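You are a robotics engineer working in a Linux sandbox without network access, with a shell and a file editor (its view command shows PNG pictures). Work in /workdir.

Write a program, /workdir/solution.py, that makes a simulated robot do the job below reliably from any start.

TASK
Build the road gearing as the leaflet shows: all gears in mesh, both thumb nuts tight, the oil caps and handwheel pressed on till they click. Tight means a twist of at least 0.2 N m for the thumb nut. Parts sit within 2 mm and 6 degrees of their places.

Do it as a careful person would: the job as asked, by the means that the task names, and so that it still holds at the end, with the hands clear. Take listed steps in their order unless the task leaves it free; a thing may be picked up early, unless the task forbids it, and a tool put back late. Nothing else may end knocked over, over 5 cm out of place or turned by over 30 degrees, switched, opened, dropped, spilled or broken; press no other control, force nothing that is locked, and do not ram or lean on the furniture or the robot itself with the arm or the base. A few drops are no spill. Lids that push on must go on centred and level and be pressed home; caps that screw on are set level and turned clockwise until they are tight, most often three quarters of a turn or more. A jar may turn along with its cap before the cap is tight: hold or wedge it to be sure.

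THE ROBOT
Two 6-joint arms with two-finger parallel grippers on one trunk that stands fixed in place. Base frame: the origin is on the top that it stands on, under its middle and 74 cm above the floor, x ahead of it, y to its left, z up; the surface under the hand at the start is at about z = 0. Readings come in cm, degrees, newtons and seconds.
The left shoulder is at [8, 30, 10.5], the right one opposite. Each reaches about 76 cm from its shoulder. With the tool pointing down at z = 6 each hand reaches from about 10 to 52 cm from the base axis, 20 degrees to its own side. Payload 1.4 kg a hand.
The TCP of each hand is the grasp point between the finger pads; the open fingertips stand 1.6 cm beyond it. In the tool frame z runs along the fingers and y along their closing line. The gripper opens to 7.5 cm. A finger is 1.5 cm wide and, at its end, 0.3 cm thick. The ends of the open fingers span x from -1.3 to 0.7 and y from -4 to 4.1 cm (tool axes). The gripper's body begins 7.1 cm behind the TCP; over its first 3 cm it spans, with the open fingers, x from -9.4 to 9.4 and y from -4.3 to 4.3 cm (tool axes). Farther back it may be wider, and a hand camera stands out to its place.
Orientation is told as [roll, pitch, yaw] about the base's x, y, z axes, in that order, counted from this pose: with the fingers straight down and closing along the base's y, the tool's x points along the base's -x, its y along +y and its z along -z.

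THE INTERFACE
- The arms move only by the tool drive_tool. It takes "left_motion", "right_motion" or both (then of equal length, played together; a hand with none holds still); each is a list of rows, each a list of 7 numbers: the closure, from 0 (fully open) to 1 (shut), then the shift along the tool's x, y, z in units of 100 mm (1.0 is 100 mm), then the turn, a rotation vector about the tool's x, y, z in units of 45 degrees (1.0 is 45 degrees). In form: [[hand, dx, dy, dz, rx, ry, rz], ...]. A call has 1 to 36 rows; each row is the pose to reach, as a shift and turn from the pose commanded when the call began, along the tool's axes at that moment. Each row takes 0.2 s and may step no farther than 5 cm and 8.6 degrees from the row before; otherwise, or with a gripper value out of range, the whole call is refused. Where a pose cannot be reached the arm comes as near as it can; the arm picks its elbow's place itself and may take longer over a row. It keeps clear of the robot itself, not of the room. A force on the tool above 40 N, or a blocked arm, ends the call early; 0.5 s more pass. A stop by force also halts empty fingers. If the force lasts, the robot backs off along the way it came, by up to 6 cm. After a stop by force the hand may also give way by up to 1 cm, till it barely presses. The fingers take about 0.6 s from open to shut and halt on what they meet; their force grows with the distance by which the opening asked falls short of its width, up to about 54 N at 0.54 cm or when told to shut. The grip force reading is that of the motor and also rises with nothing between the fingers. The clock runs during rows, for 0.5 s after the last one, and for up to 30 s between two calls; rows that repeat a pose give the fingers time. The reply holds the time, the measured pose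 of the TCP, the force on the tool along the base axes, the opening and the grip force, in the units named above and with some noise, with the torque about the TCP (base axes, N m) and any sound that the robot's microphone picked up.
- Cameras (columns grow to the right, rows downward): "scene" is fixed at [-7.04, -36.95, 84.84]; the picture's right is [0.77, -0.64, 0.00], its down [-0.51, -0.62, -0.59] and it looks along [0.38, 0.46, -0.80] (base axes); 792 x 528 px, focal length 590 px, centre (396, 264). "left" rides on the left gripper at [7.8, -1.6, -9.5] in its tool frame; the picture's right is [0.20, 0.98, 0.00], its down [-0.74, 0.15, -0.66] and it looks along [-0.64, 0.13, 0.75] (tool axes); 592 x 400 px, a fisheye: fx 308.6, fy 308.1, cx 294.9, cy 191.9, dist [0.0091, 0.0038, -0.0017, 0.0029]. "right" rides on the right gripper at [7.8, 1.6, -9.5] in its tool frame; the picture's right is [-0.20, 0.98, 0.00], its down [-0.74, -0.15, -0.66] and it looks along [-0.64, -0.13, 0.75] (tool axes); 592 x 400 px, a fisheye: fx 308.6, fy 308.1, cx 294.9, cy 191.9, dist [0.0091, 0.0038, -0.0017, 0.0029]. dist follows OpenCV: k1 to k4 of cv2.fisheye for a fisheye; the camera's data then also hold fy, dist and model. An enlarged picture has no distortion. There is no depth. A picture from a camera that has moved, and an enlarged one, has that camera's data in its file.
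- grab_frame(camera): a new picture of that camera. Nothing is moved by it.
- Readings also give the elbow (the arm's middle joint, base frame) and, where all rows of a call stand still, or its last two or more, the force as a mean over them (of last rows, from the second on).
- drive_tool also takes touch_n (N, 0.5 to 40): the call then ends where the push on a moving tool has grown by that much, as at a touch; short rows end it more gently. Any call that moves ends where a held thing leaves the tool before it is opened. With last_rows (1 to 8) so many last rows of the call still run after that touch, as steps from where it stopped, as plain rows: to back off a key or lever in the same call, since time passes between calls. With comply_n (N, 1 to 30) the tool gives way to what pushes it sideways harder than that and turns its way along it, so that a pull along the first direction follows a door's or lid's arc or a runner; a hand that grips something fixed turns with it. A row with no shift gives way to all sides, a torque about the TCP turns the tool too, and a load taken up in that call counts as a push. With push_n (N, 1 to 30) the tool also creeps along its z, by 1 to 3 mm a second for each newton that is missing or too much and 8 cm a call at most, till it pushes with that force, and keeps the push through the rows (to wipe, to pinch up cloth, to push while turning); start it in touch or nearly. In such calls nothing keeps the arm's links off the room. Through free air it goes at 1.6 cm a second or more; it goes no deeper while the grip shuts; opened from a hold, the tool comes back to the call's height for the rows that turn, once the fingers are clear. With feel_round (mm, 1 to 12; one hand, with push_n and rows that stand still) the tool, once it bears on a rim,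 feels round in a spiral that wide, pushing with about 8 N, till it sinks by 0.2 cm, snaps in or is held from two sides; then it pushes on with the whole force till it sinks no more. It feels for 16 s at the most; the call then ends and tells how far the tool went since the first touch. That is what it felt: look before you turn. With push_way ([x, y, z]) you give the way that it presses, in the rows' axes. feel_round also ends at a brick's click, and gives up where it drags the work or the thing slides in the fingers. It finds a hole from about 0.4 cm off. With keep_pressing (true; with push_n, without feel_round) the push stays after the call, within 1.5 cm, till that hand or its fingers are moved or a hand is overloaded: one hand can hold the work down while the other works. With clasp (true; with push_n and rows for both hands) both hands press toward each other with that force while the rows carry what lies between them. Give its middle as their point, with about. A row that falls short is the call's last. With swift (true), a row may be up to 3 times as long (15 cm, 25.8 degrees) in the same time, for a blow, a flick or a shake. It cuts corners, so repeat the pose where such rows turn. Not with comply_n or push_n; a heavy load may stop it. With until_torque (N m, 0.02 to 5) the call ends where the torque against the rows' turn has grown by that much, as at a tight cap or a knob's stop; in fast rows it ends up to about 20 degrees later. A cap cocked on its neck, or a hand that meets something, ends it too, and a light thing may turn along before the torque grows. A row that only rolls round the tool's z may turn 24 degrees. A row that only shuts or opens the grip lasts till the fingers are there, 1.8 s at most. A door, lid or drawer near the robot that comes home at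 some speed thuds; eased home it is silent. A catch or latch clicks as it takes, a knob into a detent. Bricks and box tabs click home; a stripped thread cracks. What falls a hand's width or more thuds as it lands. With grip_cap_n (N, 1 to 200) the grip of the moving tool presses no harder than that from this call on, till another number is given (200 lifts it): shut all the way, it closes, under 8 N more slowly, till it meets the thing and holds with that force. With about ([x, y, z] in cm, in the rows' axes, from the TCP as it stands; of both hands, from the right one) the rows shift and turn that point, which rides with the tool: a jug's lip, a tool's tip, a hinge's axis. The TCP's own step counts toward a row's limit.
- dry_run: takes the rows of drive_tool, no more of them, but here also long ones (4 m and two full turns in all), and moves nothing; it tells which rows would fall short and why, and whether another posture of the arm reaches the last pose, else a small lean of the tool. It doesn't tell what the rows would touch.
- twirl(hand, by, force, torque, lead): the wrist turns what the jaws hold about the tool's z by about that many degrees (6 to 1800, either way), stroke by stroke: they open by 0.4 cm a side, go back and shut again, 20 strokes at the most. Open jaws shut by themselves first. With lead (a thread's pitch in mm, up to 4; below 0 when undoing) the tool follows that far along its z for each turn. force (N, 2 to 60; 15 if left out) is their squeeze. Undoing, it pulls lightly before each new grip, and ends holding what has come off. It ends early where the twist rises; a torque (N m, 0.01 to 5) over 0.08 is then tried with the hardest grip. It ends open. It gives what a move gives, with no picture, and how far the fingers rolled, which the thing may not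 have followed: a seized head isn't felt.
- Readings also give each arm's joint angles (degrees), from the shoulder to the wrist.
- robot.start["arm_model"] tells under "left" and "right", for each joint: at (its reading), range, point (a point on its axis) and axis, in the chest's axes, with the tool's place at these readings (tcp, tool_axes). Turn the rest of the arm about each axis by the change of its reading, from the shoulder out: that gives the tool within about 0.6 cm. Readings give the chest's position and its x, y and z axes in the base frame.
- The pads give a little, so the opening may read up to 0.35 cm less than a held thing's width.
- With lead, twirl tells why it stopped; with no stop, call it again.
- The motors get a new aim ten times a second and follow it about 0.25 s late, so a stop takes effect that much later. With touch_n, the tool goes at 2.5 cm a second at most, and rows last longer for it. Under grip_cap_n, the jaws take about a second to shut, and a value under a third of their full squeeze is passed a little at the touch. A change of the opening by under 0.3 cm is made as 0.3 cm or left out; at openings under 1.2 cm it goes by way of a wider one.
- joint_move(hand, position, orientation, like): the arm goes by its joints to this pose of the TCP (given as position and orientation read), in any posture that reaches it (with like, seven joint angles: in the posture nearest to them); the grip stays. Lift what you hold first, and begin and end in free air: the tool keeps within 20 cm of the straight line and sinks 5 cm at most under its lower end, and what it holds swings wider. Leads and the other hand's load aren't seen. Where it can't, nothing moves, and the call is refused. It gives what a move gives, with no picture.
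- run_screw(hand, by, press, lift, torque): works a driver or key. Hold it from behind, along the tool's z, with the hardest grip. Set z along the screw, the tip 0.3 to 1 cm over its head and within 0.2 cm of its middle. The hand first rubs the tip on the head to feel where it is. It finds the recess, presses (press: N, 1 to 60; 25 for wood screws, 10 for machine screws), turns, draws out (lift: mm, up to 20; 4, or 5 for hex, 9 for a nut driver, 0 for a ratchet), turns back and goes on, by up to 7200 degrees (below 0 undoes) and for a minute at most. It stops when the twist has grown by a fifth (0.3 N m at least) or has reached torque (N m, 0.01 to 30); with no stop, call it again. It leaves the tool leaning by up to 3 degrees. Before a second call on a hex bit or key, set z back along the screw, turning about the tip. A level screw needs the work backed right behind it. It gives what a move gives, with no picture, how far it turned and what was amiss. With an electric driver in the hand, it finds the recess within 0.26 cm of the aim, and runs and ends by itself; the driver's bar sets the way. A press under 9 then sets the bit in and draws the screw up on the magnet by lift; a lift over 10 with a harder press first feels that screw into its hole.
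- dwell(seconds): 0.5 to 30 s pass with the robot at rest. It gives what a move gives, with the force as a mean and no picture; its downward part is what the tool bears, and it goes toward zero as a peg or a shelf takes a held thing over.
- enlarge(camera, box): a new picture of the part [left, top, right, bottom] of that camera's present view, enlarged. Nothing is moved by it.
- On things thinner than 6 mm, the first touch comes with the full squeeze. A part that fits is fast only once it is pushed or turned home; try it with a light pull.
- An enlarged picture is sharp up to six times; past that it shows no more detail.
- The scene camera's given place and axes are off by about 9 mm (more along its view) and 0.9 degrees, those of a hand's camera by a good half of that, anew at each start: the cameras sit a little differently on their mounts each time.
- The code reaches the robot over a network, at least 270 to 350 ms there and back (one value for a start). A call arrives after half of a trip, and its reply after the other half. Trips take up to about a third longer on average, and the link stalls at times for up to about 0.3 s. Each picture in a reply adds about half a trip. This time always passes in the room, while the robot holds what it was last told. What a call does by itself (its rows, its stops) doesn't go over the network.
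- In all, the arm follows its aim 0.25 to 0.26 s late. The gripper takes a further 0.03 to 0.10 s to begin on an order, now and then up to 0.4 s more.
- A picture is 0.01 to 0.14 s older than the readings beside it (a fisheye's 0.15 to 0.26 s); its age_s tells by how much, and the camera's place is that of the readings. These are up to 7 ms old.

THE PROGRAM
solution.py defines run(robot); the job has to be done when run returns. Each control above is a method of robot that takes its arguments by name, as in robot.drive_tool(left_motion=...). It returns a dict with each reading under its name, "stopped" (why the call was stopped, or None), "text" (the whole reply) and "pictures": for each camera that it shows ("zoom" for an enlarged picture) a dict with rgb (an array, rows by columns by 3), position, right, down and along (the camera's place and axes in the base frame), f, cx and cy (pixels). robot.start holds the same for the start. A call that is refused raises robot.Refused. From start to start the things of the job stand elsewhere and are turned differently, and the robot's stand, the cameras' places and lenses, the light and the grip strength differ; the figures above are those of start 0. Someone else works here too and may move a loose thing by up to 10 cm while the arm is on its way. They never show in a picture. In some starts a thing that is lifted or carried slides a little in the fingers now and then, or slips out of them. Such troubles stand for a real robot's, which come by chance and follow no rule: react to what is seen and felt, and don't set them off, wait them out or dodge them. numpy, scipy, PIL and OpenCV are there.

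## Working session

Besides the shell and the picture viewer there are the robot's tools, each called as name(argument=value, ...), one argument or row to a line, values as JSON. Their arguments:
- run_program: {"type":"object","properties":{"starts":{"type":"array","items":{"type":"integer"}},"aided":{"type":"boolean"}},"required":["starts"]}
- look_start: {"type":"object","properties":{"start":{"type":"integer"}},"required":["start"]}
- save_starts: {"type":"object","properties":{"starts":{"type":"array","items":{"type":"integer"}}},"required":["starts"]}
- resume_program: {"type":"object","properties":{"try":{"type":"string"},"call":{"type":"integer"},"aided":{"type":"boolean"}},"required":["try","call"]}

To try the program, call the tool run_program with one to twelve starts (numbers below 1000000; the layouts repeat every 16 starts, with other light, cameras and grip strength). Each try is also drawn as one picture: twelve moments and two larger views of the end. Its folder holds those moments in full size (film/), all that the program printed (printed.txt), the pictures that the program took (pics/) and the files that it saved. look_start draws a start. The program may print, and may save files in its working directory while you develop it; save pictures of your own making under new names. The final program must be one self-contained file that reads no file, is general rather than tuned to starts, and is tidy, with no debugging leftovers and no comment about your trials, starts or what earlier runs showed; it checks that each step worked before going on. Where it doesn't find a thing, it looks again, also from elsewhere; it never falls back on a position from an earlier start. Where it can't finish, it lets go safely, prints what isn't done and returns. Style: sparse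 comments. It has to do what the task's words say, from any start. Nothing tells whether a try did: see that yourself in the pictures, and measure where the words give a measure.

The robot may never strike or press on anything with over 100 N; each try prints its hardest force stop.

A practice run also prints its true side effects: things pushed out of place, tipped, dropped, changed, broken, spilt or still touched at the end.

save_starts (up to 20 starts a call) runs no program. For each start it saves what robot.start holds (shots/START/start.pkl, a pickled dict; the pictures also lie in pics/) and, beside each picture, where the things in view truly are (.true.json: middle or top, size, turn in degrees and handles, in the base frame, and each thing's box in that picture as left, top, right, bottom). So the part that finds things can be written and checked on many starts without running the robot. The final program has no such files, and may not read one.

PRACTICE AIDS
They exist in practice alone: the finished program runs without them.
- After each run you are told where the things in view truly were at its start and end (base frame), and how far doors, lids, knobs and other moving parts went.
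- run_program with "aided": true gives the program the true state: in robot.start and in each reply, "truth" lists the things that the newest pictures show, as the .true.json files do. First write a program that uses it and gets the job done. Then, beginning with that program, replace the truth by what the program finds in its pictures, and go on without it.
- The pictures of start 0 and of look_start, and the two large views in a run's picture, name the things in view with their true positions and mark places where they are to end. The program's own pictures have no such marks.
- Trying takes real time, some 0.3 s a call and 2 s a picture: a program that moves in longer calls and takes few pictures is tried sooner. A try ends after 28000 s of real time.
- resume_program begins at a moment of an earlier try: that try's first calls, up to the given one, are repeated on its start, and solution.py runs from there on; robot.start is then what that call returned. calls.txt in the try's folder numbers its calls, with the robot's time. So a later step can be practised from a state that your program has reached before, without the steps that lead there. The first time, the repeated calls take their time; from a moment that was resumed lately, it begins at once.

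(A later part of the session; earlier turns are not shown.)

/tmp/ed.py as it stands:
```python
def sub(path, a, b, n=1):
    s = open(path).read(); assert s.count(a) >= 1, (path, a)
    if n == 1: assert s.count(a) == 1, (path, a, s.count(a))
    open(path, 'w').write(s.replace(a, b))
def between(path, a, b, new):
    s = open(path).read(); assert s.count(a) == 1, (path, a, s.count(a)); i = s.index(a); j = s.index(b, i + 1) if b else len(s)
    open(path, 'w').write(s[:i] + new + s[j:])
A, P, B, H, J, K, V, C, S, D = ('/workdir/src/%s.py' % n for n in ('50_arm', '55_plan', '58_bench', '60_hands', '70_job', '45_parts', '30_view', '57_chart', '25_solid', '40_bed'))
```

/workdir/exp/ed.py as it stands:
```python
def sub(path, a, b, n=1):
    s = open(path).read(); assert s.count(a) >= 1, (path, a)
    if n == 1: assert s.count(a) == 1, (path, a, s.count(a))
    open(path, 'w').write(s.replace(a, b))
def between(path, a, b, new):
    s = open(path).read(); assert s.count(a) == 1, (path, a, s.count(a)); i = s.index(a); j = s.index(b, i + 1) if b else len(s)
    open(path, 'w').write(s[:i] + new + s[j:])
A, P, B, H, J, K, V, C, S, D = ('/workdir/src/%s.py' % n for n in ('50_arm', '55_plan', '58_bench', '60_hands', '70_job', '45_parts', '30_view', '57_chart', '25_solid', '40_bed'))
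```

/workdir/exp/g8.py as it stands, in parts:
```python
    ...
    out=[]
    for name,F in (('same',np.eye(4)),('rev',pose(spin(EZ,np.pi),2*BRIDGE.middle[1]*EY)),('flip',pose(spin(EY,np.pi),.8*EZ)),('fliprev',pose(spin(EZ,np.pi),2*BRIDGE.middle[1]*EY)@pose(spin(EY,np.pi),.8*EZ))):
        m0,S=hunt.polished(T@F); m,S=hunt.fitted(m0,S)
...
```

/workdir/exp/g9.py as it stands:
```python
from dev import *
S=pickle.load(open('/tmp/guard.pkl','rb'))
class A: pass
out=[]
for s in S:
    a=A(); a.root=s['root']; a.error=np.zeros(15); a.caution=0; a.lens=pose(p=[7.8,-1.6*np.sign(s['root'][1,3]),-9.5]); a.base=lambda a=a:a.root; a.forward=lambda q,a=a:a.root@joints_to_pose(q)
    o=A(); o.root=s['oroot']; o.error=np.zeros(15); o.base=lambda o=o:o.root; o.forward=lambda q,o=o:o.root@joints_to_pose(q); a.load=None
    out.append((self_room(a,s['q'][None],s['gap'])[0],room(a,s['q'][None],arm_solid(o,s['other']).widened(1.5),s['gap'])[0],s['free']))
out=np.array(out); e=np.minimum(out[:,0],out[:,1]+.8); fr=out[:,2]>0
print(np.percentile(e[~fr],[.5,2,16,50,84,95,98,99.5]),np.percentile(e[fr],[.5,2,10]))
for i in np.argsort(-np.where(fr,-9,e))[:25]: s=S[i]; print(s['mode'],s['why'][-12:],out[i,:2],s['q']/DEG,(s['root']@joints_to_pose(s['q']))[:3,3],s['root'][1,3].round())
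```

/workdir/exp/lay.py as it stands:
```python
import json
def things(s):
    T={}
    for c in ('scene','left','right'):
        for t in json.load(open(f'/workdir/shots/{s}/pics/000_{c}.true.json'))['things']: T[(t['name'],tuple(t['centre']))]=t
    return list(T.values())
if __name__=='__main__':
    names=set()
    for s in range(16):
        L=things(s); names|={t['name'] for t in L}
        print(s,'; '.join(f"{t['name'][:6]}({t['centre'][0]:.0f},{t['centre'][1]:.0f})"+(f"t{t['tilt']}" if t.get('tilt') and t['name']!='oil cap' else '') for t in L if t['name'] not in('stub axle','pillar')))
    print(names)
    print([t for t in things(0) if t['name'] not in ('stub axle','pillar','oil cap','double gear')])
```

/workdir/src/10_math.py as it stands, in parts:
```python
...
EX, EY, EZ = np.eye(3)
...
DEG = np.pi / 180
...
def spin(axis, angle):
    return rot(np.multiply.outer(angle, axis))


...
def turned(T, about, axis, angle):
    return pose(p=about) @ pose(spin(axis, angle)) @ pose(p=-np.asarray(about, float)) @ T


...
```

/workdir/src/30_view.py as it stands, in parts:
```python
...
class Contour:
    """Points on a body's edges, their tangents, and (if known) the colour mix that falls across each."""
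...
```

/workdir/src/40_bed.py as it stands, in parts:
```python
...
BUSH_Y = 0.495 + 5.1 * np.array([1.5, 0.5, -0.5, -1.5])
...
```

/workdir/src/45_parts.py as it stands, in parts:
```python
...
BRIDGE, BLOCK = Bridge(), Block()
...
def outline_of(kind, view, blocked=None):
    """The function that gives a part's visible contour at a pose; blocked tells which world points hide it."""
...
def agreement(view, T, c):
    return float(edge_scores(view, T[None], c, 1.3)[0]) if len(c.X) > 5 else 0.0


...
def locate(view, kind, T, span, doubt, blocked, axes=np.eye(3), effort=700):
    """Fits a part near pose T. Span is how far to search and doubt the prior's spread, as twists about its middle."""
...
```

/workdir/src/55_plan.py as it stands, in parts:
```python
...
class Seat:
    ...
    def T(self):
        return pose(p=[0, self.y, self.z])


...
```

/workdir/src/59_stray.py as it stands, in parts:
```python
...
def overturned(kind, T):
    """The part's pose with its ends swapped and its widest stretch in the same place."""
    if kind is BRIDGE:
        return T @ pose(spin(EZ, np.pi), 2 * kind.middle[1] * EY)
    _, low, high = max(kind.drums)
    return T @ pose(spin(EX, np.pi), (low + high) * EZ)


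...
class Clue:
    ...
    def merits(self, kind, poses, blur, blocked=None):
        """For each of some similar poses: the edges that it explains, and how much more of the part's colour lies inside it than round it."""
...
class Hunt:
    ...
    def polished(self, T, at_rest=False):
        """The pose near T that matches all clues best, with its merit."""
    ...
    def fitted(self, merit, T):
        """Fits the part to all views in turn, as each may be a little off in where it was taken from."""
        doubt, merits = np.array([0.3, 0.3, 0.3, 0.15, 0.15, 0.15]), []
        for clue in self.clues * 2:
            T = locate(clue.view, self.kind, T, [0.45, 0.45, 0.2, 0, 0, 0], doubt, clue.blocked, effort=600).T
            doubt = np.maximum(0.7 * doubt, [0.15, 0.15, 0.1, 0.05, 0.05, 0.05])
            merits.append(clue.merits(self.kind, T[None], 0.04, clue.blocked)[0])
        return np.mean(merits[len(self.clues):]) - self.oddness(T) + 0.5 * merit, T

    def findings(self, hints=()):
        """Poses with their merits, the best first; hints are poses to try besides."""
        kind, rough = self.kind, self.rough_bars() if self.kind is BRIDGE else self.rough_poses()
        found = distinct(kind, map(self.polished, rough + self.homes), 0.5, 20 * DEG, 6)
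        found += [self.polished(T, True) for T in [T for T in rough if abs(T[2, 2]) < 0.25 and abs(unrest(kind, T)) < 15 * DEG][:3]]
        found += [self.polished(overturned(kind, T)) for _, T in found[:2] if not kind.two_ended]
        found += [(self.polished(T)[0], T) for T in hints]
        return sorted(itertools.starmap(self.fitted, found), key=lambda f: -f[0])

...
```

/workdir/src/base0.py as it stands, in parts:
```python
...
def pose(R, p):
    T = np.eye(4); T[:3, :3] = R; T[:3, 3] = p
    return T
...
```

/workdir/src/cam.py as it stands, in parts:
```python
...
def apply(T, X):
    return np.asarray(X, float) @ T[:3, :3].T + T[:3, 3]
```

```bash
cd /workdir && ./py - <<'EOF'
s=open('/workdir/exp/g8.py').read()
a=s.index("    for name,F in")
s=s[:a]+'''    if T[2,2]<0: continue
    def boss(c):
        f=locate(c.view,BRIDGE,T,[.3,.3,.2,0,0,0],[.2,.2,.2,.05,.05,.05],c.blocked,effort=300); k=outline_of(BRIDGE,c.view,c.blocked)(f.T)
        rim=(k.X[:,2]>.9)&(np.hypot(k.X[:,0],np.abs(k.X[:,1:2]-BUSH_Y).min(1))>.9)
        return agreement(c.view,f.T,Contour(k.X[rim],k.D[rim])),f.score,rim.sum()
    print(r,i,'truth',tilt,np.round([boss(c) for c in hunt.clues],2).tolist(),flush=True)
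'''
s=s.replace("C=[","C=[('035_start4',86,0),('035_start4',95,0),('035_start2',82,0),('035_start2',92,0),('035_start2',119,0),('035_start5',121,0),('035_start5',130,0),('035_start5',139,0),('035_start5',176,0),")
open('/workdir/exp/g9.py','w').write(s)
EOF
timeout 550 ./py exp/g9.py
```

```text
035_start4 86 truth 0 [[0.41, 0.59, 81.0], [0.37, 0.64, 75.0], [0.26, 0.55, 81.0]]
035_start4 95 truth 0 [[0.47, 0.59, 75.0], [0.42, 0.62, 75.0], [0.35, 0.57, 81.0]]
035_start2 82 truth 0 [[0.37, 0.61, 75.0], [0.15, 0.54, 81.0], [0.23, 0.52, 81.0]]
035_start2 92 truth 0 [[0.24, 0.56, 81.0], [0.4, 0.6, 81.0], [0.17, 0.5, 81.0]]
035_start2 119 truth 0 [[0.49, 0.67, 75.0], [0.24, 0.56, 81.0], [0.43, 0.62, 75.0]]
035_start5 121 truth 0 [[0.41, 0.6, 69.0], [0.33, 0.57, 81.0], [0.37, 0.64, 81.0]]
035_start5 130 truth 0 [[0.47, 0.68, 69.0], [0.48, 0.64, 81.0], [0.37, 0.54, 81.0]]
035_start5 139 truth 0 [[0.36, 0.62, 81.0], [0.39, 0.57, 81.0], [0.5, 0.67, 75.0]]
035_start5 176 truth 0 [[0.47, 0.68, 69.0], [0.3, 0.51, 81.0], [0.41, 0.6, 81.0]]
035_start4 121 truth 180 [[0.25, 0.53, 81.0], [0.37, 0.62, 75.0], [0.22, 0.41, 81.0]]
035_start4 148 truth 177 [[0.28, 0.63, 71.0], [0.22, 0.51, 81.0], [0.26, 0.56, 75.0]]
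035_start5 148 truth 173 [[0.26, 0.61, 69.0], [0.28, 0.53, 75.0], [0.31, 0.55, 81.0]]
035_start5 157 truth 174 [[0.22, 0.52, 69.0], [0.29, 0.49, 81.0], [0.3, 0.54, 81.0]]
035_start4 77 truth 0 [[0.45, 0.58, 69.0], [0.33, 0.59, 81.0], [0.36, 0.55, 81.0]]
035_start2 101 truth 10 [[0.35, 0.57, 81.0], [0.36, 0.56, 81.0], [0.4, 0.63, 81.0]]
035_start2 110 truth 13 [[0.47, 0.64, 81.0], [0.22, 0.55, 81.0], [0.18, 0.5, 81.0]]
035_start5 187 truth 4 [[0.36, 0.63, 81.0], [0.31, 0.57, 81.0], [0.21, 0.53, 81.0]]
035_start4 139 truth 17 [[0.44, 0.62, 81.0], [0.39, 0.64, 69.0], [0.34, 0.59, 75.0]]
```

```bash
cd /workdir && ./py - <<'EOF'
from ed import *
F='/workdir/src/59_stray.py'
sub(F,'''    """The part's pose with its ends swapped and its widest stretch in the same place."""
    if kind is BRIDGE:
        return T @ pose(spin(EZ, np.pi), 2 * kind.middle[1] * EY)
    _, low, high = max(kind.drums)
    return T @ pose(spin(EX, np.pi), (low + high) * EZ)
''','''    """The part's other poses that have its widest stretch in the same place."""
    if kind is BRIDGE:
        return [T @ turned(np.eye(4), kind.middle, axis, np.pi) for axis in np.eye(3)]
    _, low, high = max(kind.drums)
    return [] if kind.two_ended else [T @ pose(spin(EX, np.pi), (low + high) * EZ)]
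''')
sub(F,'''        found += [self.polished(overturned(kind, T)) for _, T in found[:2] if not kind.two_ended]
''','''        found += [self.polished(S) for _, T in found[:1 if kind is BRIDGE else 2] for S in overturned(kind, T)]
''')
sub(F,'''            T = locate(clue.view, self.kind, T, [0.45, 0.45, 0.2, 0, 0, 0], doubt, clue.blocked, effort=600).T
            doubt = np.maximum(0.7 * doubt, [0.15, 0.15, 0.1, 0.05, 0.05, 0.05])
            merits.append(clue.merits(self.kind, T[None], 0.04, clue.blocked)[0])
''','''            fit = locate(clue.view, self.kind, T, [0.45, 0.45, 0.2, 0, 0, 0], doubt, clue.blocked, effort=600)
            T, doubt = fit.T, np.maximum(0.7 * doubt, [0.15, 0.15, 0.1, 0.05, 0.05, 0.05])
            merits.append(clue.merits(self.kind, T[None], 0.04, clue.blocked)[0] + (fit.support - 0.6) * (self.kind is BRIDGE))
''')
EOF
grep -n "overturned" src/*.py | cut -c1-100
./mk exp/full.py; cat mk py; ./py - <<'EOF'
s=open('/workdir/exp/g8.py').read()
a=s.index("    out=[]")
s=s[:a]+'''    f=hunt.findings(); print(r,i,'truth',tilt,[(round(m,2),round(np.arccos(S[2,2].clip(-1,1))/DEG)) for m,S in f[:5]],(apply(f[0][1]-T,BRIDGE.middle)).round(1),flush=True)
'''
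open('/workdir/exp/g10.py','w').write(s)
EOF
timeout 570 ./py exp/g10.py
```

```text
src/59_stray.py:50:def overturned(kind, T):
src/59_stray.py:176:        found += [self.polished(S) for _, T in found[:1 if kind is BRIDGE else 2
#!/bin/bash
cd /workdir; cat src/[0-9]*.py exp/devlib.py "$@" > solution.py; python3 -m py_compile solution.py
#!/bin/bash
cd /workdir; PYTHONPATH=$PYTHONPATH:/workdir:/workdir/exp OMP_NUM_THREADS=1 OPENBLAS_NUM_THREADS=1 python3 "$@"
035_start4 121 truth 180 [(np.float64(1.31), 179), (np.float64(1.17), 179), (np.float64(1.08), 0), (np.float64(1.06), 0), (np.float64(1.06), 179)] [-0.1 -0.1  0.1]
035_start4 148 truth 177 [(np.float64(1.37), 177), (np.float64(1.37), 176), (np.float64(1.25), 176), (np.float64(1.23), 3), (np.float64(1.2), 176)] [-0.  -0.1  0.1]
035_start5 148 truth 173 [(np.float64(1.26), 173), (np.float64(1.25), 173), (np.float64(1.19), 173), (np.float64(1.14), 172), (np.float64(1.12), 9)] [ 0.1 -0.1  0.3]
035_start5 157 truth 174 [(np.float64(0.98), 175), (np.float64(0.87), 176), (np.float64(0.86), 4), (np.float64(0.81), 8), (np.float64(0.79), 172)] [0.  0.  0.2]
035_start4 77 truth 0 [(np.float64(1.39), 2), (np.float64(1.26), 2), (np.float64(1.21), 2), (np.float64(0.67), 178), (np.float64(0.5), 179)] [ 0. -0. -0.]
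035_start2 101 truth 10 [(np.float64(1.41), 9), (np.float64(1.01), 170), (np.float64(0.98), 172), (np.float64(0.88), 170), (np.float64(0.83), 171)] [ 0. -0.  0.]
035_start2 110 truth 13 [(np.float64(1.45), 13), (np.float64(1.33), 13), (np.float64(1.25), 167), (np.float64(1.22), 168), (np.float64(1.21), 168)] [-0.  0. -0.]
035_start5 187 truth 4 [(np.float64(1.46), 4), (np.float64(1.19), 176), (np.float64(1.17), 176), (np.float64(1.06), 176), (np.float64(0.87), 7)] [ 0. -0. -0.]
035_start4 113 truth 155 [(np.float64(1.36), 155), (np.float64(1.29), 155), (np.float64(1.09), 155), (np.float64(0.76), 2), (np.float64(0.66), 2)] [ 0.  -0.1  0. ]
035_start4 139 truth 17 [(np.float64(1.44), 17), (np.float64(1.24), 163), (np.float64(1.2), 164), (np.float64(1.14), 163), (np.float64(1.09), 164)] [ 0. -0. -0.]
```

```bash
cd /workdir && grep -n "log(\|note(" src/[0-9]*.py | awk -F: '{print $1}' | sort | uniq -c; grep -n -B1 "^\s*\(log\|note\)(\|\[note(" src/[0-9]*.py | grep -E ":\s*$|:$|(if|else|for|while|try|except|with).*:$" | cut -c1-160; sed -n 1,30p src/10_math.py; cat exp/t1.py | head -60; which pyflakes; python3 -c "import pyflakes" 2>&1
```

```text
      1 src/30_view.py
      2 src/50_arm.py
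      1 src/57_chart.py
     10 src/58_bench.py
     20 src/60_hands.py
     14 src/70_job.py
src/50_arm.py-175-            if stopped:
src/60_hands.py-213-        if merit < 0.66 or self.was_refuted(kind, T) and merit < 0.85:
src/60_hands.py-565-            if best:
src/70_job.py-49-            except (Trouble, ValueError, self.robot.Refused) as why:
src/70_job.py-344-        except (Trouble, ValueError, self.robot.Refused) as why:
"""Builds the road gearing of the leaflet with two arms and their hand cameras.

Lengths are in cm. The world frame lies on the table under the middle of the bed plate,
with y along the row of bushes toward the pinion end.
"""
import contextlib
import copy
import functools
import itertools
from dataclasses import dataclass

import cv2
import numpy as np
from scipy.ndimage import gaussian_filter1d
from scipy.sparse.csgraph import dijkstra
from scipy.spatial.transform import Rotation

cv2.setNumThreads(1)
EX, EY, EZ = np.eye(3)
DOWN = np.diag([-1.0, 1.0, -1.0])
DEG = np.pi / 180


class Trouble(Exception):
    """A step did not work."""


# ---------------------------------------------------------------- geometry

def norm(v):
# mock run of the whole job with vision stubbed out by the truth
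import sys,os; from mock import make
from lay import things as _things
D=f'/tmp/mk{os.getpid()}'; os.makedirs(D,exist_ok=True); os.chdir(D)
G=globals(); exec(compile(open('/workdir/solution.py').read(),'/workdir/solution.py','exec'),G)
LIMIT[0]=1e9
def locate(view,kind,T,*a,**k): return Fit(T,None,1,100,.6)
def tooth_phase(*a): return 0,1
Lookout.sight=lambda *a:None
def note(*a): pass
def checkpoint(*a): pass
def truth(s):
    L=_things(s); y0=max(t['centre'][1] for t in L if t['name']=='pillar')+21.95 if sum(t['name']=='pillar' for t in L)==2 else {5:4.4}.get(s,-.6 if s in(4,6,9,11,14,15) else 9.4)
    y0={5:4.4}.get(s,-.6 if s in(4,6,9,11,14,15) else 9.4); out=[]
    extra=pickle.load(open(f'/workdir/runs/016_start{s}/scene.pkl','rb'))['views'][0]['reply']['truth'] if os.path.exists(f'/workdir/runs/016_start{s}') else []
    for t in L+extra:
        k=KINDS_BY_NAME[t['name']]; c=np.add(t['centre'],[-25.5,-y0-.05,0])
        if k in(AXLE,PILLAR) or any(p.kind is k and norm(c-p.centre)<1.2 for p in out): continue
        if k is BRIDGE: T=pose(spin(EZ,(t['yaw']+90)*DEG),[c[0],c[1],t['foot_top_z'][0]])
        elif t['tilt']>20: T=pose(spin(EZ,t['yaw']*DEG)@spin(EY,t['tilt']*DEG),c)@pose(p=-k.middle)
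        else: T=pose(p=[c[0],c[1],t['foot_top_z'][0]])
        out.append(Part(k,T))
    return out,y0
def survey(self):
    self.parts,y0=truth(S)
    for a in self.arms: a.station=pose(p=[-25.5,-y0,0])
    B=self.block=pose(p=[7.5,-25.4,0]); self.rest=pose(p=[11,.45,0])
    self.furniture=BED+BLOCK.solid.at(B)+REST.at(self.rest)+LEAFLET.at(pose(p=[24.5,.6,0]))
    self.berth=LEAFLET_BERTH.at(pose(p=[24.5,.6,0]))
    self.parts+=[Part(k,pose(p=p)) for k,f in((AXLE,BLOCK.axles),(PILLAR,BLOCK.pillars)) for p in apply(B,f)]
    if WHEEL in self.missing(): self.parts.append(Part(WHEEL,pose(p=[17,-28.9,2])))
    rng=np.random.default_rng(S)
    for _ in range(200):
        for k in self.missing():
            T=pose(p=[rng.uniform(-15,22),rng.uniform(-38,30),0])@postures(k)[k is CAP][rng.integers(len(postures(k)[k is CAP]))]
            if (self.furniture+self.things()+stand_solid(self.arms[0])+stand_solid(self.arms[1])).distance(apply(T,k.skin)).min()>1.5: self.parts.append(Part(k,T)); log('INVENTED',k.name)
    m=np.arange(-256,257)*.25; self.cells=np.stack([*np.meshgrid(m,m),np.zeros((513,513))],-1)
    self.bare=self.in_range(self.cells)&((self.furniture+self.things()).distance(self.cells+.1*EZ)>.5)
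    self.set_fence(); self.mind_each_other()
    for a in self.arms: a.travel([a.inverse(tool_pose(a.T[:3,3]+[-8,0,3],0,-5*DEG)),self.stance(a)])
Lookout.survey=survey
def search(self,kind): raise SystemExit('search '+kind.name)
Lookout.search=search
_grip=Arm.grip
def grip(self,opening,squeeze=None):
    R=self.robot.r; R.width[self.name]=0
    if opening==0: R.width[self.name]=WIDTH[0]-.1
    R.r[self.name+'_moment']=[0,0,.4*(squeeze==200)]
    return _grip(self,opening,squeeze)
Arm.grip=grip; WIDTH=[0]
_f=Hands.fetch
def fetch(self,plan): WIDTH[0]=plan.width; return _f(self,plan)
Hands.fetch=fetch
_st=Job.start_thread
def start_thread(self,*a): _st(self,*a); return True
Job.start_thread=start_thread
_tr=Arm.trace; N=[0]
def atrace(self,*a,**k):
    r=_tr(self,*a,**k)
    if 'until_torque' in k:
Traceback (most recent call last):
  File "<string>", line 1, in <module>
    import pyflakes
ModuleNotFoundError: No module named 'pyflakes'which: no pyflakes in (/usr/local/sbin:/usr/local/bin:/usr/sbin:/usr/bin:/sbin:/bin)
```

```bash
cd /workdir && cat src/50_arm.py
```

```text
# ---------------------------------------------------------------- an arm

ERROR_SPREAD = np.array([0.02, 0.012, 0.025, 0.045, 0.045, 0.045] + [0.55] * 3 + [0.007] * 3 + [1.8, 1.8, 1.0])
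MODEL_NOISE = np.diag([0.1] * 3 + [0.25 * DEG] * 3) ** 2
LAG, CAUTION, UNREACHED = 0.2 * DEG, 0.8, 'out of reach'
STIFFNESS = 100 * np.array([80, 80, 80, 10, 10, 10.0])


class Arm:
    """One arm. Its poses are true ones in the world; error holds the joints' offsets, the camera's and the stand's."""

    def __init__(self, robot, name):
        self.robot, self.name, self.reply = robot, name, robot.start
        model = robot.start['arm_model'][name]
        self.root = pose(p=np.add([*model['point'][0][:2], model['point'][1][2]], [0, 0, robot.start['chest position'][2]]))
        span = np.array(model['range'], float)[[0, 1, 3, 4, 5, 6]] - np.array([0, 0, 0, 0, 90, 0])[:, None]
        span *= np.sign([model['axis'][0][2], 1, 1, 1, 1, 1])[:, None]
        self.low, self.high = span.min(1) * DEG, span.max(1) * DEG
        self.low[2] = max(self.low[2], BEND + 8 * DEG)
        self.first = View(robot.start['pictures'][name])
        self.lens = inv(self.reading()) @ self.first.read
        self.station = np.eye(4)
        self.error, self.spread = np.zeros(15), np.diag(ERROR_SPREAD ** 2)
        self.sightings, self.mount_seen = [], None
        self.fix = np.eye(4)
        self.command = self.reading()
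        self.opening, self.squeeze = FULL_GAP, None
        self.load = self.hold = self.held_gap = None
        self.clicked, self.shunned, self.caution, self.beside = False, [], CAUTION, Solid([])

    def get(self, key):
        return np.array(self.reply[f'{self.name}_{key}'], float)

    def reading(self):
        roll, pitch, yaw = self.get('orientation') * DEG
        return pose(spin(EZ, yaw) @ spin(EY, pitch) @ spin(EX, roll) @ DOWN, self.get('position'))

    def read_joints(self, T):
        return pose_to_joints(inv(self.root) @ T)

    @property
    def q(self):
        return self.read_joints(self.reading())

    @property
    def gap(self):
        return float(self.get('finger_gap'))

    def base(self, error=None):
        return self.station @ self.root @ pose(p=(self.error if error is None else error)[12:])

    def mount(self, error=None):
        return twist((self.error if error is None else error)[6:12]) @ self.lens

    def forward(self, q, error=None):
        return self.base(error) @ joints_to_pose(q + (self.error if error is None else error)[:6])

    def inverse(self, T):
        return pose_to_joints(inv(self.base()) @ T) - self.error[:6]

    def slack(self, q):
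        return np.nan_to_num(np.minimum(q - self.low, self.high - q).min(-1), nan=-1.0)

    @property
    def T(self):
        return self.forward(self.q) @ self.fix

    def strain(self, q, point, force):
        """How far beyond q the soft joints must aim for a point of the tool to push with that force."""
        here = apply(self.forward(q), point)
        return np.stack([(apply(self.forward(q + 1e-5 * d), point) - here) @ force for d in np.eye(6)], -1) / (1e-5 * STIFFNESS)

    def camera_misfit(self, error, q, T):
        return untwist(inv(T) @ self.forward(q, error) @ self.mount(error))

    def calibrate(self):
        q, T, root = (np.array(a) for a in zip(*self.sightings))

        def residuals(e):
            r = (root @ self.camera_misfit(e, q, T)[..., None])[..., 0]
            r = r / np.maximum(1, norm(r) / 4)[:, None] ** 0.5
            seen = [] if self.mount_seen is None else self.mount_seen[1] @ (e[6:12] - self.mount_seen[0])
            return np.concatenate([r.ravel(), e / ERROR_SPREAD, seen])
        for _ in range(3):
            r = residuals(self.error)
            J = np.stack([(residuals(self.error + 1e-5 * d) - r) / 1e-5 for d in np.eye(15)], 1)
            self.spread = np.linalg.inv(J.T @ J)
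            self.error = self.error - self.spread @ J.T @ r

    def sight_fingers(self, views):
        """Learns the camera's place from the open fingers, which stand still while the ground changes."""
        view = copy.copy(views[0])
        view.img, view.T = np.mean([v.img for v in views], 0), self.lens
        view.hidden, view.tensors = np.zeros_like(view.hidden), {}
        z = np.concatenate([np.linspace(1.35, -1.0, 16), np.linspace(-1.35, -3.5, 20)])
        edge = [np.stack([0.6 + 0 * z, FULL_GAP / 2 + finger_thickness(z + dz), z + dz], 1) for dz in (0, 0.01)]
        X = np.concatenate([edge[0], grid([0.55], FULL_GAP / 2 + np.array([0.02, 0.08, 0.14]), [TIP])])
        D = np.concatenate([unit(edge[1] - edge[0]), np.tile(-EY, (3, 1))])
        c = Contour(np.concatenate([X, X * [1, -1, 1]]), np.concatenate([D, D * [-1, 1, -1]]))
        T = search(view, np.eye(4), np.eye(4), c, [1.6, 1.6, 1.6, 0, 0, 0], 4000)
        fit = refine(view, T, np.eye(4), np.diag(2 * ERROR_SPREAD[6:12]) ** 2, lambda _: c, [3, 2, 1.5], np.eye(4), 0.5)
        if fit.support > 0.7:
            self.mount_seen = untwist(inv(fit.T)), np.linalg.cholesky(np.linalg.inv(fit.cov)).T
        return fit

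    def camera_doubt(self, q):
        T = self.forward(q) @ self.mount()
        J = np.stack([self.camera_misfit(self.error + 1e-5 * d, q, T) / 1e-5 for d in np.eye(15)], 1)
        return J @ self.spread @ J.T + MODEL_NOISE

    def picture(self, box=None):
        if box is None:
            view = View(self.robot.grab_frame(camera=self.name)['pictures'][self.name], self)
        else:
            view = View(self.robot.enlarge(camera=self.name, box=[int(round(b)) for b in box])['pictures']['zoom'], self)
        view.q = self.read_joints(view.read @ inv(self.lens))
        view.T = self.forward(view.q) @ self.fix @ self.mount()
        return view

    def zoom(self, centre, radius):
        """An enlarged picture of a ball in the world, or None where it is out of view."""
        view = self.first
        view.T = self.T @ self.mount()
        size = np.array([view.w, view.h])
        uv, half = view.project(centre), np.clip(radius * view.scale(centre), 40, view.h / 2 - 1)
        if not view.inside(uv, 3):
            return None
        uv = np.clip(uv, half, size - half)
        return self.picture([*(uv - half), *(uv + half)])

    def shade(self, view):
        """Marks as hidden what the hand and its load cover in one of its own views."""
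        tool = view.T @ inv(self.mount())
        for X in [*hand_hulls(self.gap), *(self.load.kind.solid.at(self.hold).corners() if self.load else ())]:
            view.paint(view.hidden, apply(tool, X), 0.012 * view.f[0])
        return view

    def localise(self, view):
        """Corrects the view and the arm's pose by the bed plate, if enough of it shows. Gives the doubt that is left."""
        doubt = 2 * self.camera_doubt(view.q)
        vague = np.sqrt(np.trace(doubt[3:, 3:])) > 2.1 * DEG
        believed, view.T = view.T, self.forward(view.q) @ self.mount()
        rough = find_bed(view, [0, 0], 22, yaws(3, 13, -12)) if vague else None
        fit = sight_bed(view, doubt, [40, 25, 14, 7, 4, 2.5, 2] if vague else [12, 6, 3.5, 2.5, 2], np.eye(4) if rough is None else rough)
        log('  bed', fit.count, fit.support)
        if fit.count < (200 if vague else 20) or fit.support < (0.7 if vague else 0.5 if fit.count < 50 else 0.35):
            view.T = believed
            return doubt
        if fit.count > 140 and all(np.abs(view.q - s[0]).max() > 6 * DEG for s in self.sightings):
            self.sightings.append((view.q, fit.T, np.linalg.cholesky(np.linalg.inv(MODEL_NOISE + 4 * fit.cov)).T))
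            self.calibrate()
        self.seen_at(view, fit.T)
        return 4 * fit.cov

    def seen_at(self, view, T):
        view.T, self.fix = T, inv(self.forward(view.q)) @ T @ inv(self.mount())

    def rows(self, poses):
        steps = untwist(inv(self.command) @ np.array(poses))
        wide = np.flatnonzero(norm(steps[:, 3:]) > 165 * DEG)
        return [[float(x) for x in (1 - self.opening / FULL_GAP, *(s[:3] / 10), *(s[3:] / (45 * DEG)))]
                for s in (steps[:wide[0]] if len(wide) else steps)]

    def drive(self, poses, **options):
        """Plays poses (as the robot reads them), one a row. Returns why it stopped, or None."""
        poses = list(poses)
        if self.squeeze is not None:
            options['grip_cap_n'] = self.squeeze
        while poses:
            rows = self.rows(poses[:36])
            self.reply = self.robot.drive_tool(**{f'{self.name}_motion': rows}, **options)
            self.command, poses = poses[len(rows) - 1], poses[len(rows):]
            self.clicked |= any(sound in str(self.reply.get('heard')) for sound in ('snap', 'click'))
            stopped = self.reply['stopped'] or (UNREACHED if UNREACHED in self.reply['text'] else None)
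            if stopped:
                log('  stopped:', stopped[:150], self.get('contact_force'))
                self.command = self.reading()
            if stopped == UNREACHED:
                self.caution = min(self.caution + 0.4, 2.0)
            if self.load and self.gap < self.held_gap - 0.5:
                raise Trouble(f'the {self.load.kind.name} slipped out of the fingers')
            if stopped:
                return stopped
        return None

    def play(self, path, pace=3.5, rest=1, **options):
        """Follows a dense path of joint readings, easing in and out; pace is in cm a row."""
        poses = self.root @ joints_to_pose(path)
        hops = untwist(inv(poses[:-1]) @ poses[1:])
        effort = np.maximum(norm(hops[:, :3]) / pace, norm(hops[:, 3:]) / min(7.5 * DEG, pace * 4 * DEG))
        length = np.concatenate([[0], np.cumsum(effort + 1e-9)])
        n = int(np.ceil(length[-1])) + (2 if length[-1] > 1.5 else 0)
        speed = np.minimum(np.minimum(np.arange(1, n + 1), np.arange(n, 0, -1)) / 2, 1)
        marks = np.cumsum(speed) / speed.sum() * length[-1]
        q = np.stack([np.interp(marks, length, path[:, j]) for j in range(6)], 1)
        poses = list(self.root @ joints_to_pose(q))
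        return self.drive(poses + poses[-1:] * rest, **options)

    def follow(self, path, pace, learn=0.45, **options):
        """Plays a path a little ahead of the joints' friction, and learns from where a free move comes to rest."""
        lead = LAG * np.clip(np.diff(path, axis=0) / np.abs(np.diff(path, axis=0)).max(1, initial=1e-9)[:, None] * 12, -1, 1)
        stopped = self.play(np.vstack([self.read_joints(self.command), path[1:] + lead]), pace, **options)
        if learn and not stopped:
            felt = self.root @ joints_to_pose(self.q + lead[-1])
            self.command = self.command @ twist(learn * untwist(inv(self.command) @ felt))
        return stopped

    def travel(self, stops, pace=3.5):
        """Goes by joints through the given joint readings."""
        self.fix = np.eye(4)
        stopped = self.follow(joint_path([self.q, *stops]), pace)
        if stopped:
            raise Trouble(f'the {self.name} arm was stopped: {stopped}')

    def trace(self, poses, pace=1.5, **options):
        """Goes through true poses that lie close together."""
        path = self.inverse(np.array(poses) @ inv(self.fix))
        if self.slack(path).min() < 0:
            raise Trouble(f'the {self.name} arm is at its limit')
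        return self.follow(path, pace, **options)

    def move(self, *stops, pace=1.5, **options):
        """Goes in straight lines through true poses."""
        return self.trace(line([self.T, *stops]), pace, **options)

    def lift(self, by):
        """Goes straight up, as far as the joints allow."""
        poses = shifted(self.T, np.linspace(0, by, 24)[:, None] * EZ)
        poses = poses[np.cumprod(self.slack(self.inverse(poses @ inv(self.fix))) > 0) > 0]
        if len(poses) > 1:
            self.trace(poses, 1.0, learn=0)

    def sink(self, T, pace, **options):
        """Goes plumb down to T, without righting what it is off to the side."""
        return self.trace(line([shifted(T, max((self.T - T)[2, 3], 0.1) * EZ), T]), pace, **options)

    def approach(self, T, points, within=0.06, tries=3):
        """Comes down on T till points of the tool are where they belong, with the joints lagging as they will farther down."""
        for _ in range(tries):
            stopped = self.move(shifted(T, 0.6 * EZ), learn=0) or self.sink(T, 0.5, learn=0.75)
            if stopped:
                self.shunned.append(self.inverse(T))
                raise Trouble(f'the {self.name} arm was stopped: {stopped}')
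            if np.max(norm((apply(self.T, points) - apply(T, points)) * [1, 1, 0.3])) < within:
                break

    def lean(self, q, point, forces):
        """Aims beyond the joint readings q, so that a point of the tool pushes down with these forces in turn."""
        return self.drive([self.root @ joints_to_pose(q + self.strain(q, point, -f * EZ)) for f in forces])

    def grip(self, opening, squeeze=None):
        self.opening, self.squeeze = float(np.clip(opening, 0, FULL_GAP)), squeeze or self.squeeze
        return self.drive([self.command] * 2)


def joint_path(stops, step=1.5 * DEG):
    path = [np.array(stops[:1])]
    for a, b in zip(stops, stops[1:]):
        path.append(np.linspace(a, b, int(np.abs(b - a).max() / step) + 2)[1:])
    return np.concatenate(path)


def line(stops, step=0.4):
    poses = [stops[0]]
    for a, b in zip(stops, stops[1:]):
        d = untwist(inv(a) @ b)
        poses += list(a @ twist(np.linspace(0, d, int(max(norm(d[:3]), 12 * norm(d[3:])) / step) + 2)[1:]))
    return np.array(poses)
```

```bash
cd /workdir && cat > final <<'EOF'
#!/bin/bash
# final build: src without the log/note lines; reports unused names
cd /workdir; OUT=${1:-solution.py}
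cat src/[0-9]*.py | grep -vE '^\s*\[?(log|note)\(' | sed -e :a -e '/^\n*$/{$d;N;ba' -e '}' > $OUT
python3 - $OUT <<'PY'
import ast,sys,re,builtins,collections
s=open(sys.argv[1]).read(); t=ast.parse(s); words=collections.Counter(re.findall(r'\w+',s))
for f in ast.walk(t):
    if isinstance(f,ast.FunctionDef):
        st={n.id for n in ast.walk(f) if isinstance(n,ast.Name) and isinstance(n.ctx,ast.Store)}|{a.arg for a in f.args.args}|{h.name for h in ast.walk(f) if isinstance(h,ast.ExceptHandler) and h.name}
        ld={n.id for n in ast.walk(f) if isinstance(n,ast.Name) and isinstance(n.ctx,ast.Load)}
        if st-ld-{'_','self'}: print('unused in',f.name,st-ld-{'_','self'})
print('once:',[w for w in {n.name for n in ast.walk(t) if isinstance(n,(ast.FunctionDef,ast.ClassDef))}|{n.id for b in t.body if isinstance(b,ast.Assign) for n in ast.walk(b) if isinstance(n,ast.Name) and isinstance(n.ctx,ast.Store)}|{n.attr for n in ast.walk(t) if isinstance(n,ast.Attribute) and isinstance(n.ctx,ast.Store)}|{(a.asname or a.name) for n in t.body if isinstance(n,(ast.Import,ast.ImportFrom)) for a in n.names} if words[w]==1])
known={n.id for n in ast.walk(t) if isinstance(n,ast.Name) and isinstance(n.ctx,ast.Store)}|{n.name for n in ast.walk(t) if isinstance(n,(ast.FunctionDef,ast.ClassDef,ast.ExceptHandler))}|{n.arg for n in ast.walk(t) if isinstance(n,ast.arg)}|{(a.asname or a.name) for n in t.body if isinstance(n,(ast.Import,ast.ImportFrom)) for a in n.names}|set(dir(builtins))
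print('undefined:',{n.id for n in ast.walk(t) if isinstance(n,ast.Name)}-known, 'lines',s.count('\n'),'widest',max(map(len,s.split('\n'))))
PY
EOF
chmod +x final; ./final /tmp/final.py; ./mk exp/full.py; ./py exp/t1.py 1 9 | grep END; cp -r src bak/src_k
```

```text
unused in edges {'eye', 'step'}
unused in identify {'weight'}
once: ['on_plane', 'run', '__add__']
undefined: set() lines 2831 widest 154
END ALL DONE t 1408.0 calls 604
END ALL DONE t 1455.0 calls 620
```

```bash
cd /workdir && grep -n -A5 "def on_plane" src/*.py; grep -n "on_plane" exp/*.py | wc -l; cat exp/su.py; cat lt
```

```text
src/30_view.py:40:    def on_plane(self, uv, z):
src/30_view.py-41-        d = self.rays(uv)
src/30_view.py-42-        return self.T[:3, 3] + d * ((z - self.T[2, 3]) / np.minimum(d[..., 2:], -1e-3))
src/30_view.py-43-
src/30_view.py-44-    def scale(self, X):
src/30_view.py-45-        """Pixels per cm at X."""
--
src/cam.py:41:    def on_plane(self, uv, z):
src/cam.py-42-        d = self.rays(uv) @ self.T[:3, :3].T
src/cam.py-43-        return self.T[:3, 3] + d * ((z - self.T[2, 3]) / np.minimum(d[..., 2:], -1e-3))
src/cam.py-44-
src/cam.py-45-    def sample(self, uv, img=None):
src/cam.py-46-        uv = np.asarray(uv, np.float32)
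1
import sys,re
for run in sys.argv[1:]:
    out=[];cur=None
    for l in open(f'/workdir/runs/{run}/log.txt'):
        w=l.split()
        if not w: continue
        if w[0] in('MOUNT','RELAY','SCREW','PRESS'):
            cur=[w[0][0]+':'+(w[1][:4] if w[0]!='SCREW' else ''),[]]; out.append(cur)
        elif w[0]=='TROUBLE': out.append(['\n  !'+' '.join(w[1:]).split('[')[0][4:].strip()+'\n ',[]])
        elif cur and w[0]=='hold': cur[1].append(' h%d'%round(100*float(w[1])))
        elif cur and w[0] in('lower','peck','stroke','thread','lean'): cur[1].append(w[0][0] if w[0]!='lean' else '.')
        elif cur and w[0]=='placed': cur[1].append(' P%d'%round(100*float(w[-1])))
        elif w[0] in('END','WATCHDOG'): out.append([l.strip(),[]])
    print('==',run,' | '.join(a+''.join(b) for a,b in out))
#!/bin/bash
# ./lt RUN FROM_CHECKPOINT NLINES [width] : condensed log without tracebacks
cd /workdir; awk -v k="CHECKPOINT $2 " 'index($0,k)==1{p=1} p' runs/$1/log.txt | awk '/^FAILED/{exit} 1' | grep -vE "^ +(bed|sight|guess|found|bridge|aslant)|(sight|hunt|explore)$" | sed -E "s/ +\['[a-z_]+:[0-9]+'.*//; s/stopped in row/row/; s/; the commanded pose.* \[/ [/" | cut -c1-${4:-130} | head -$3
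```

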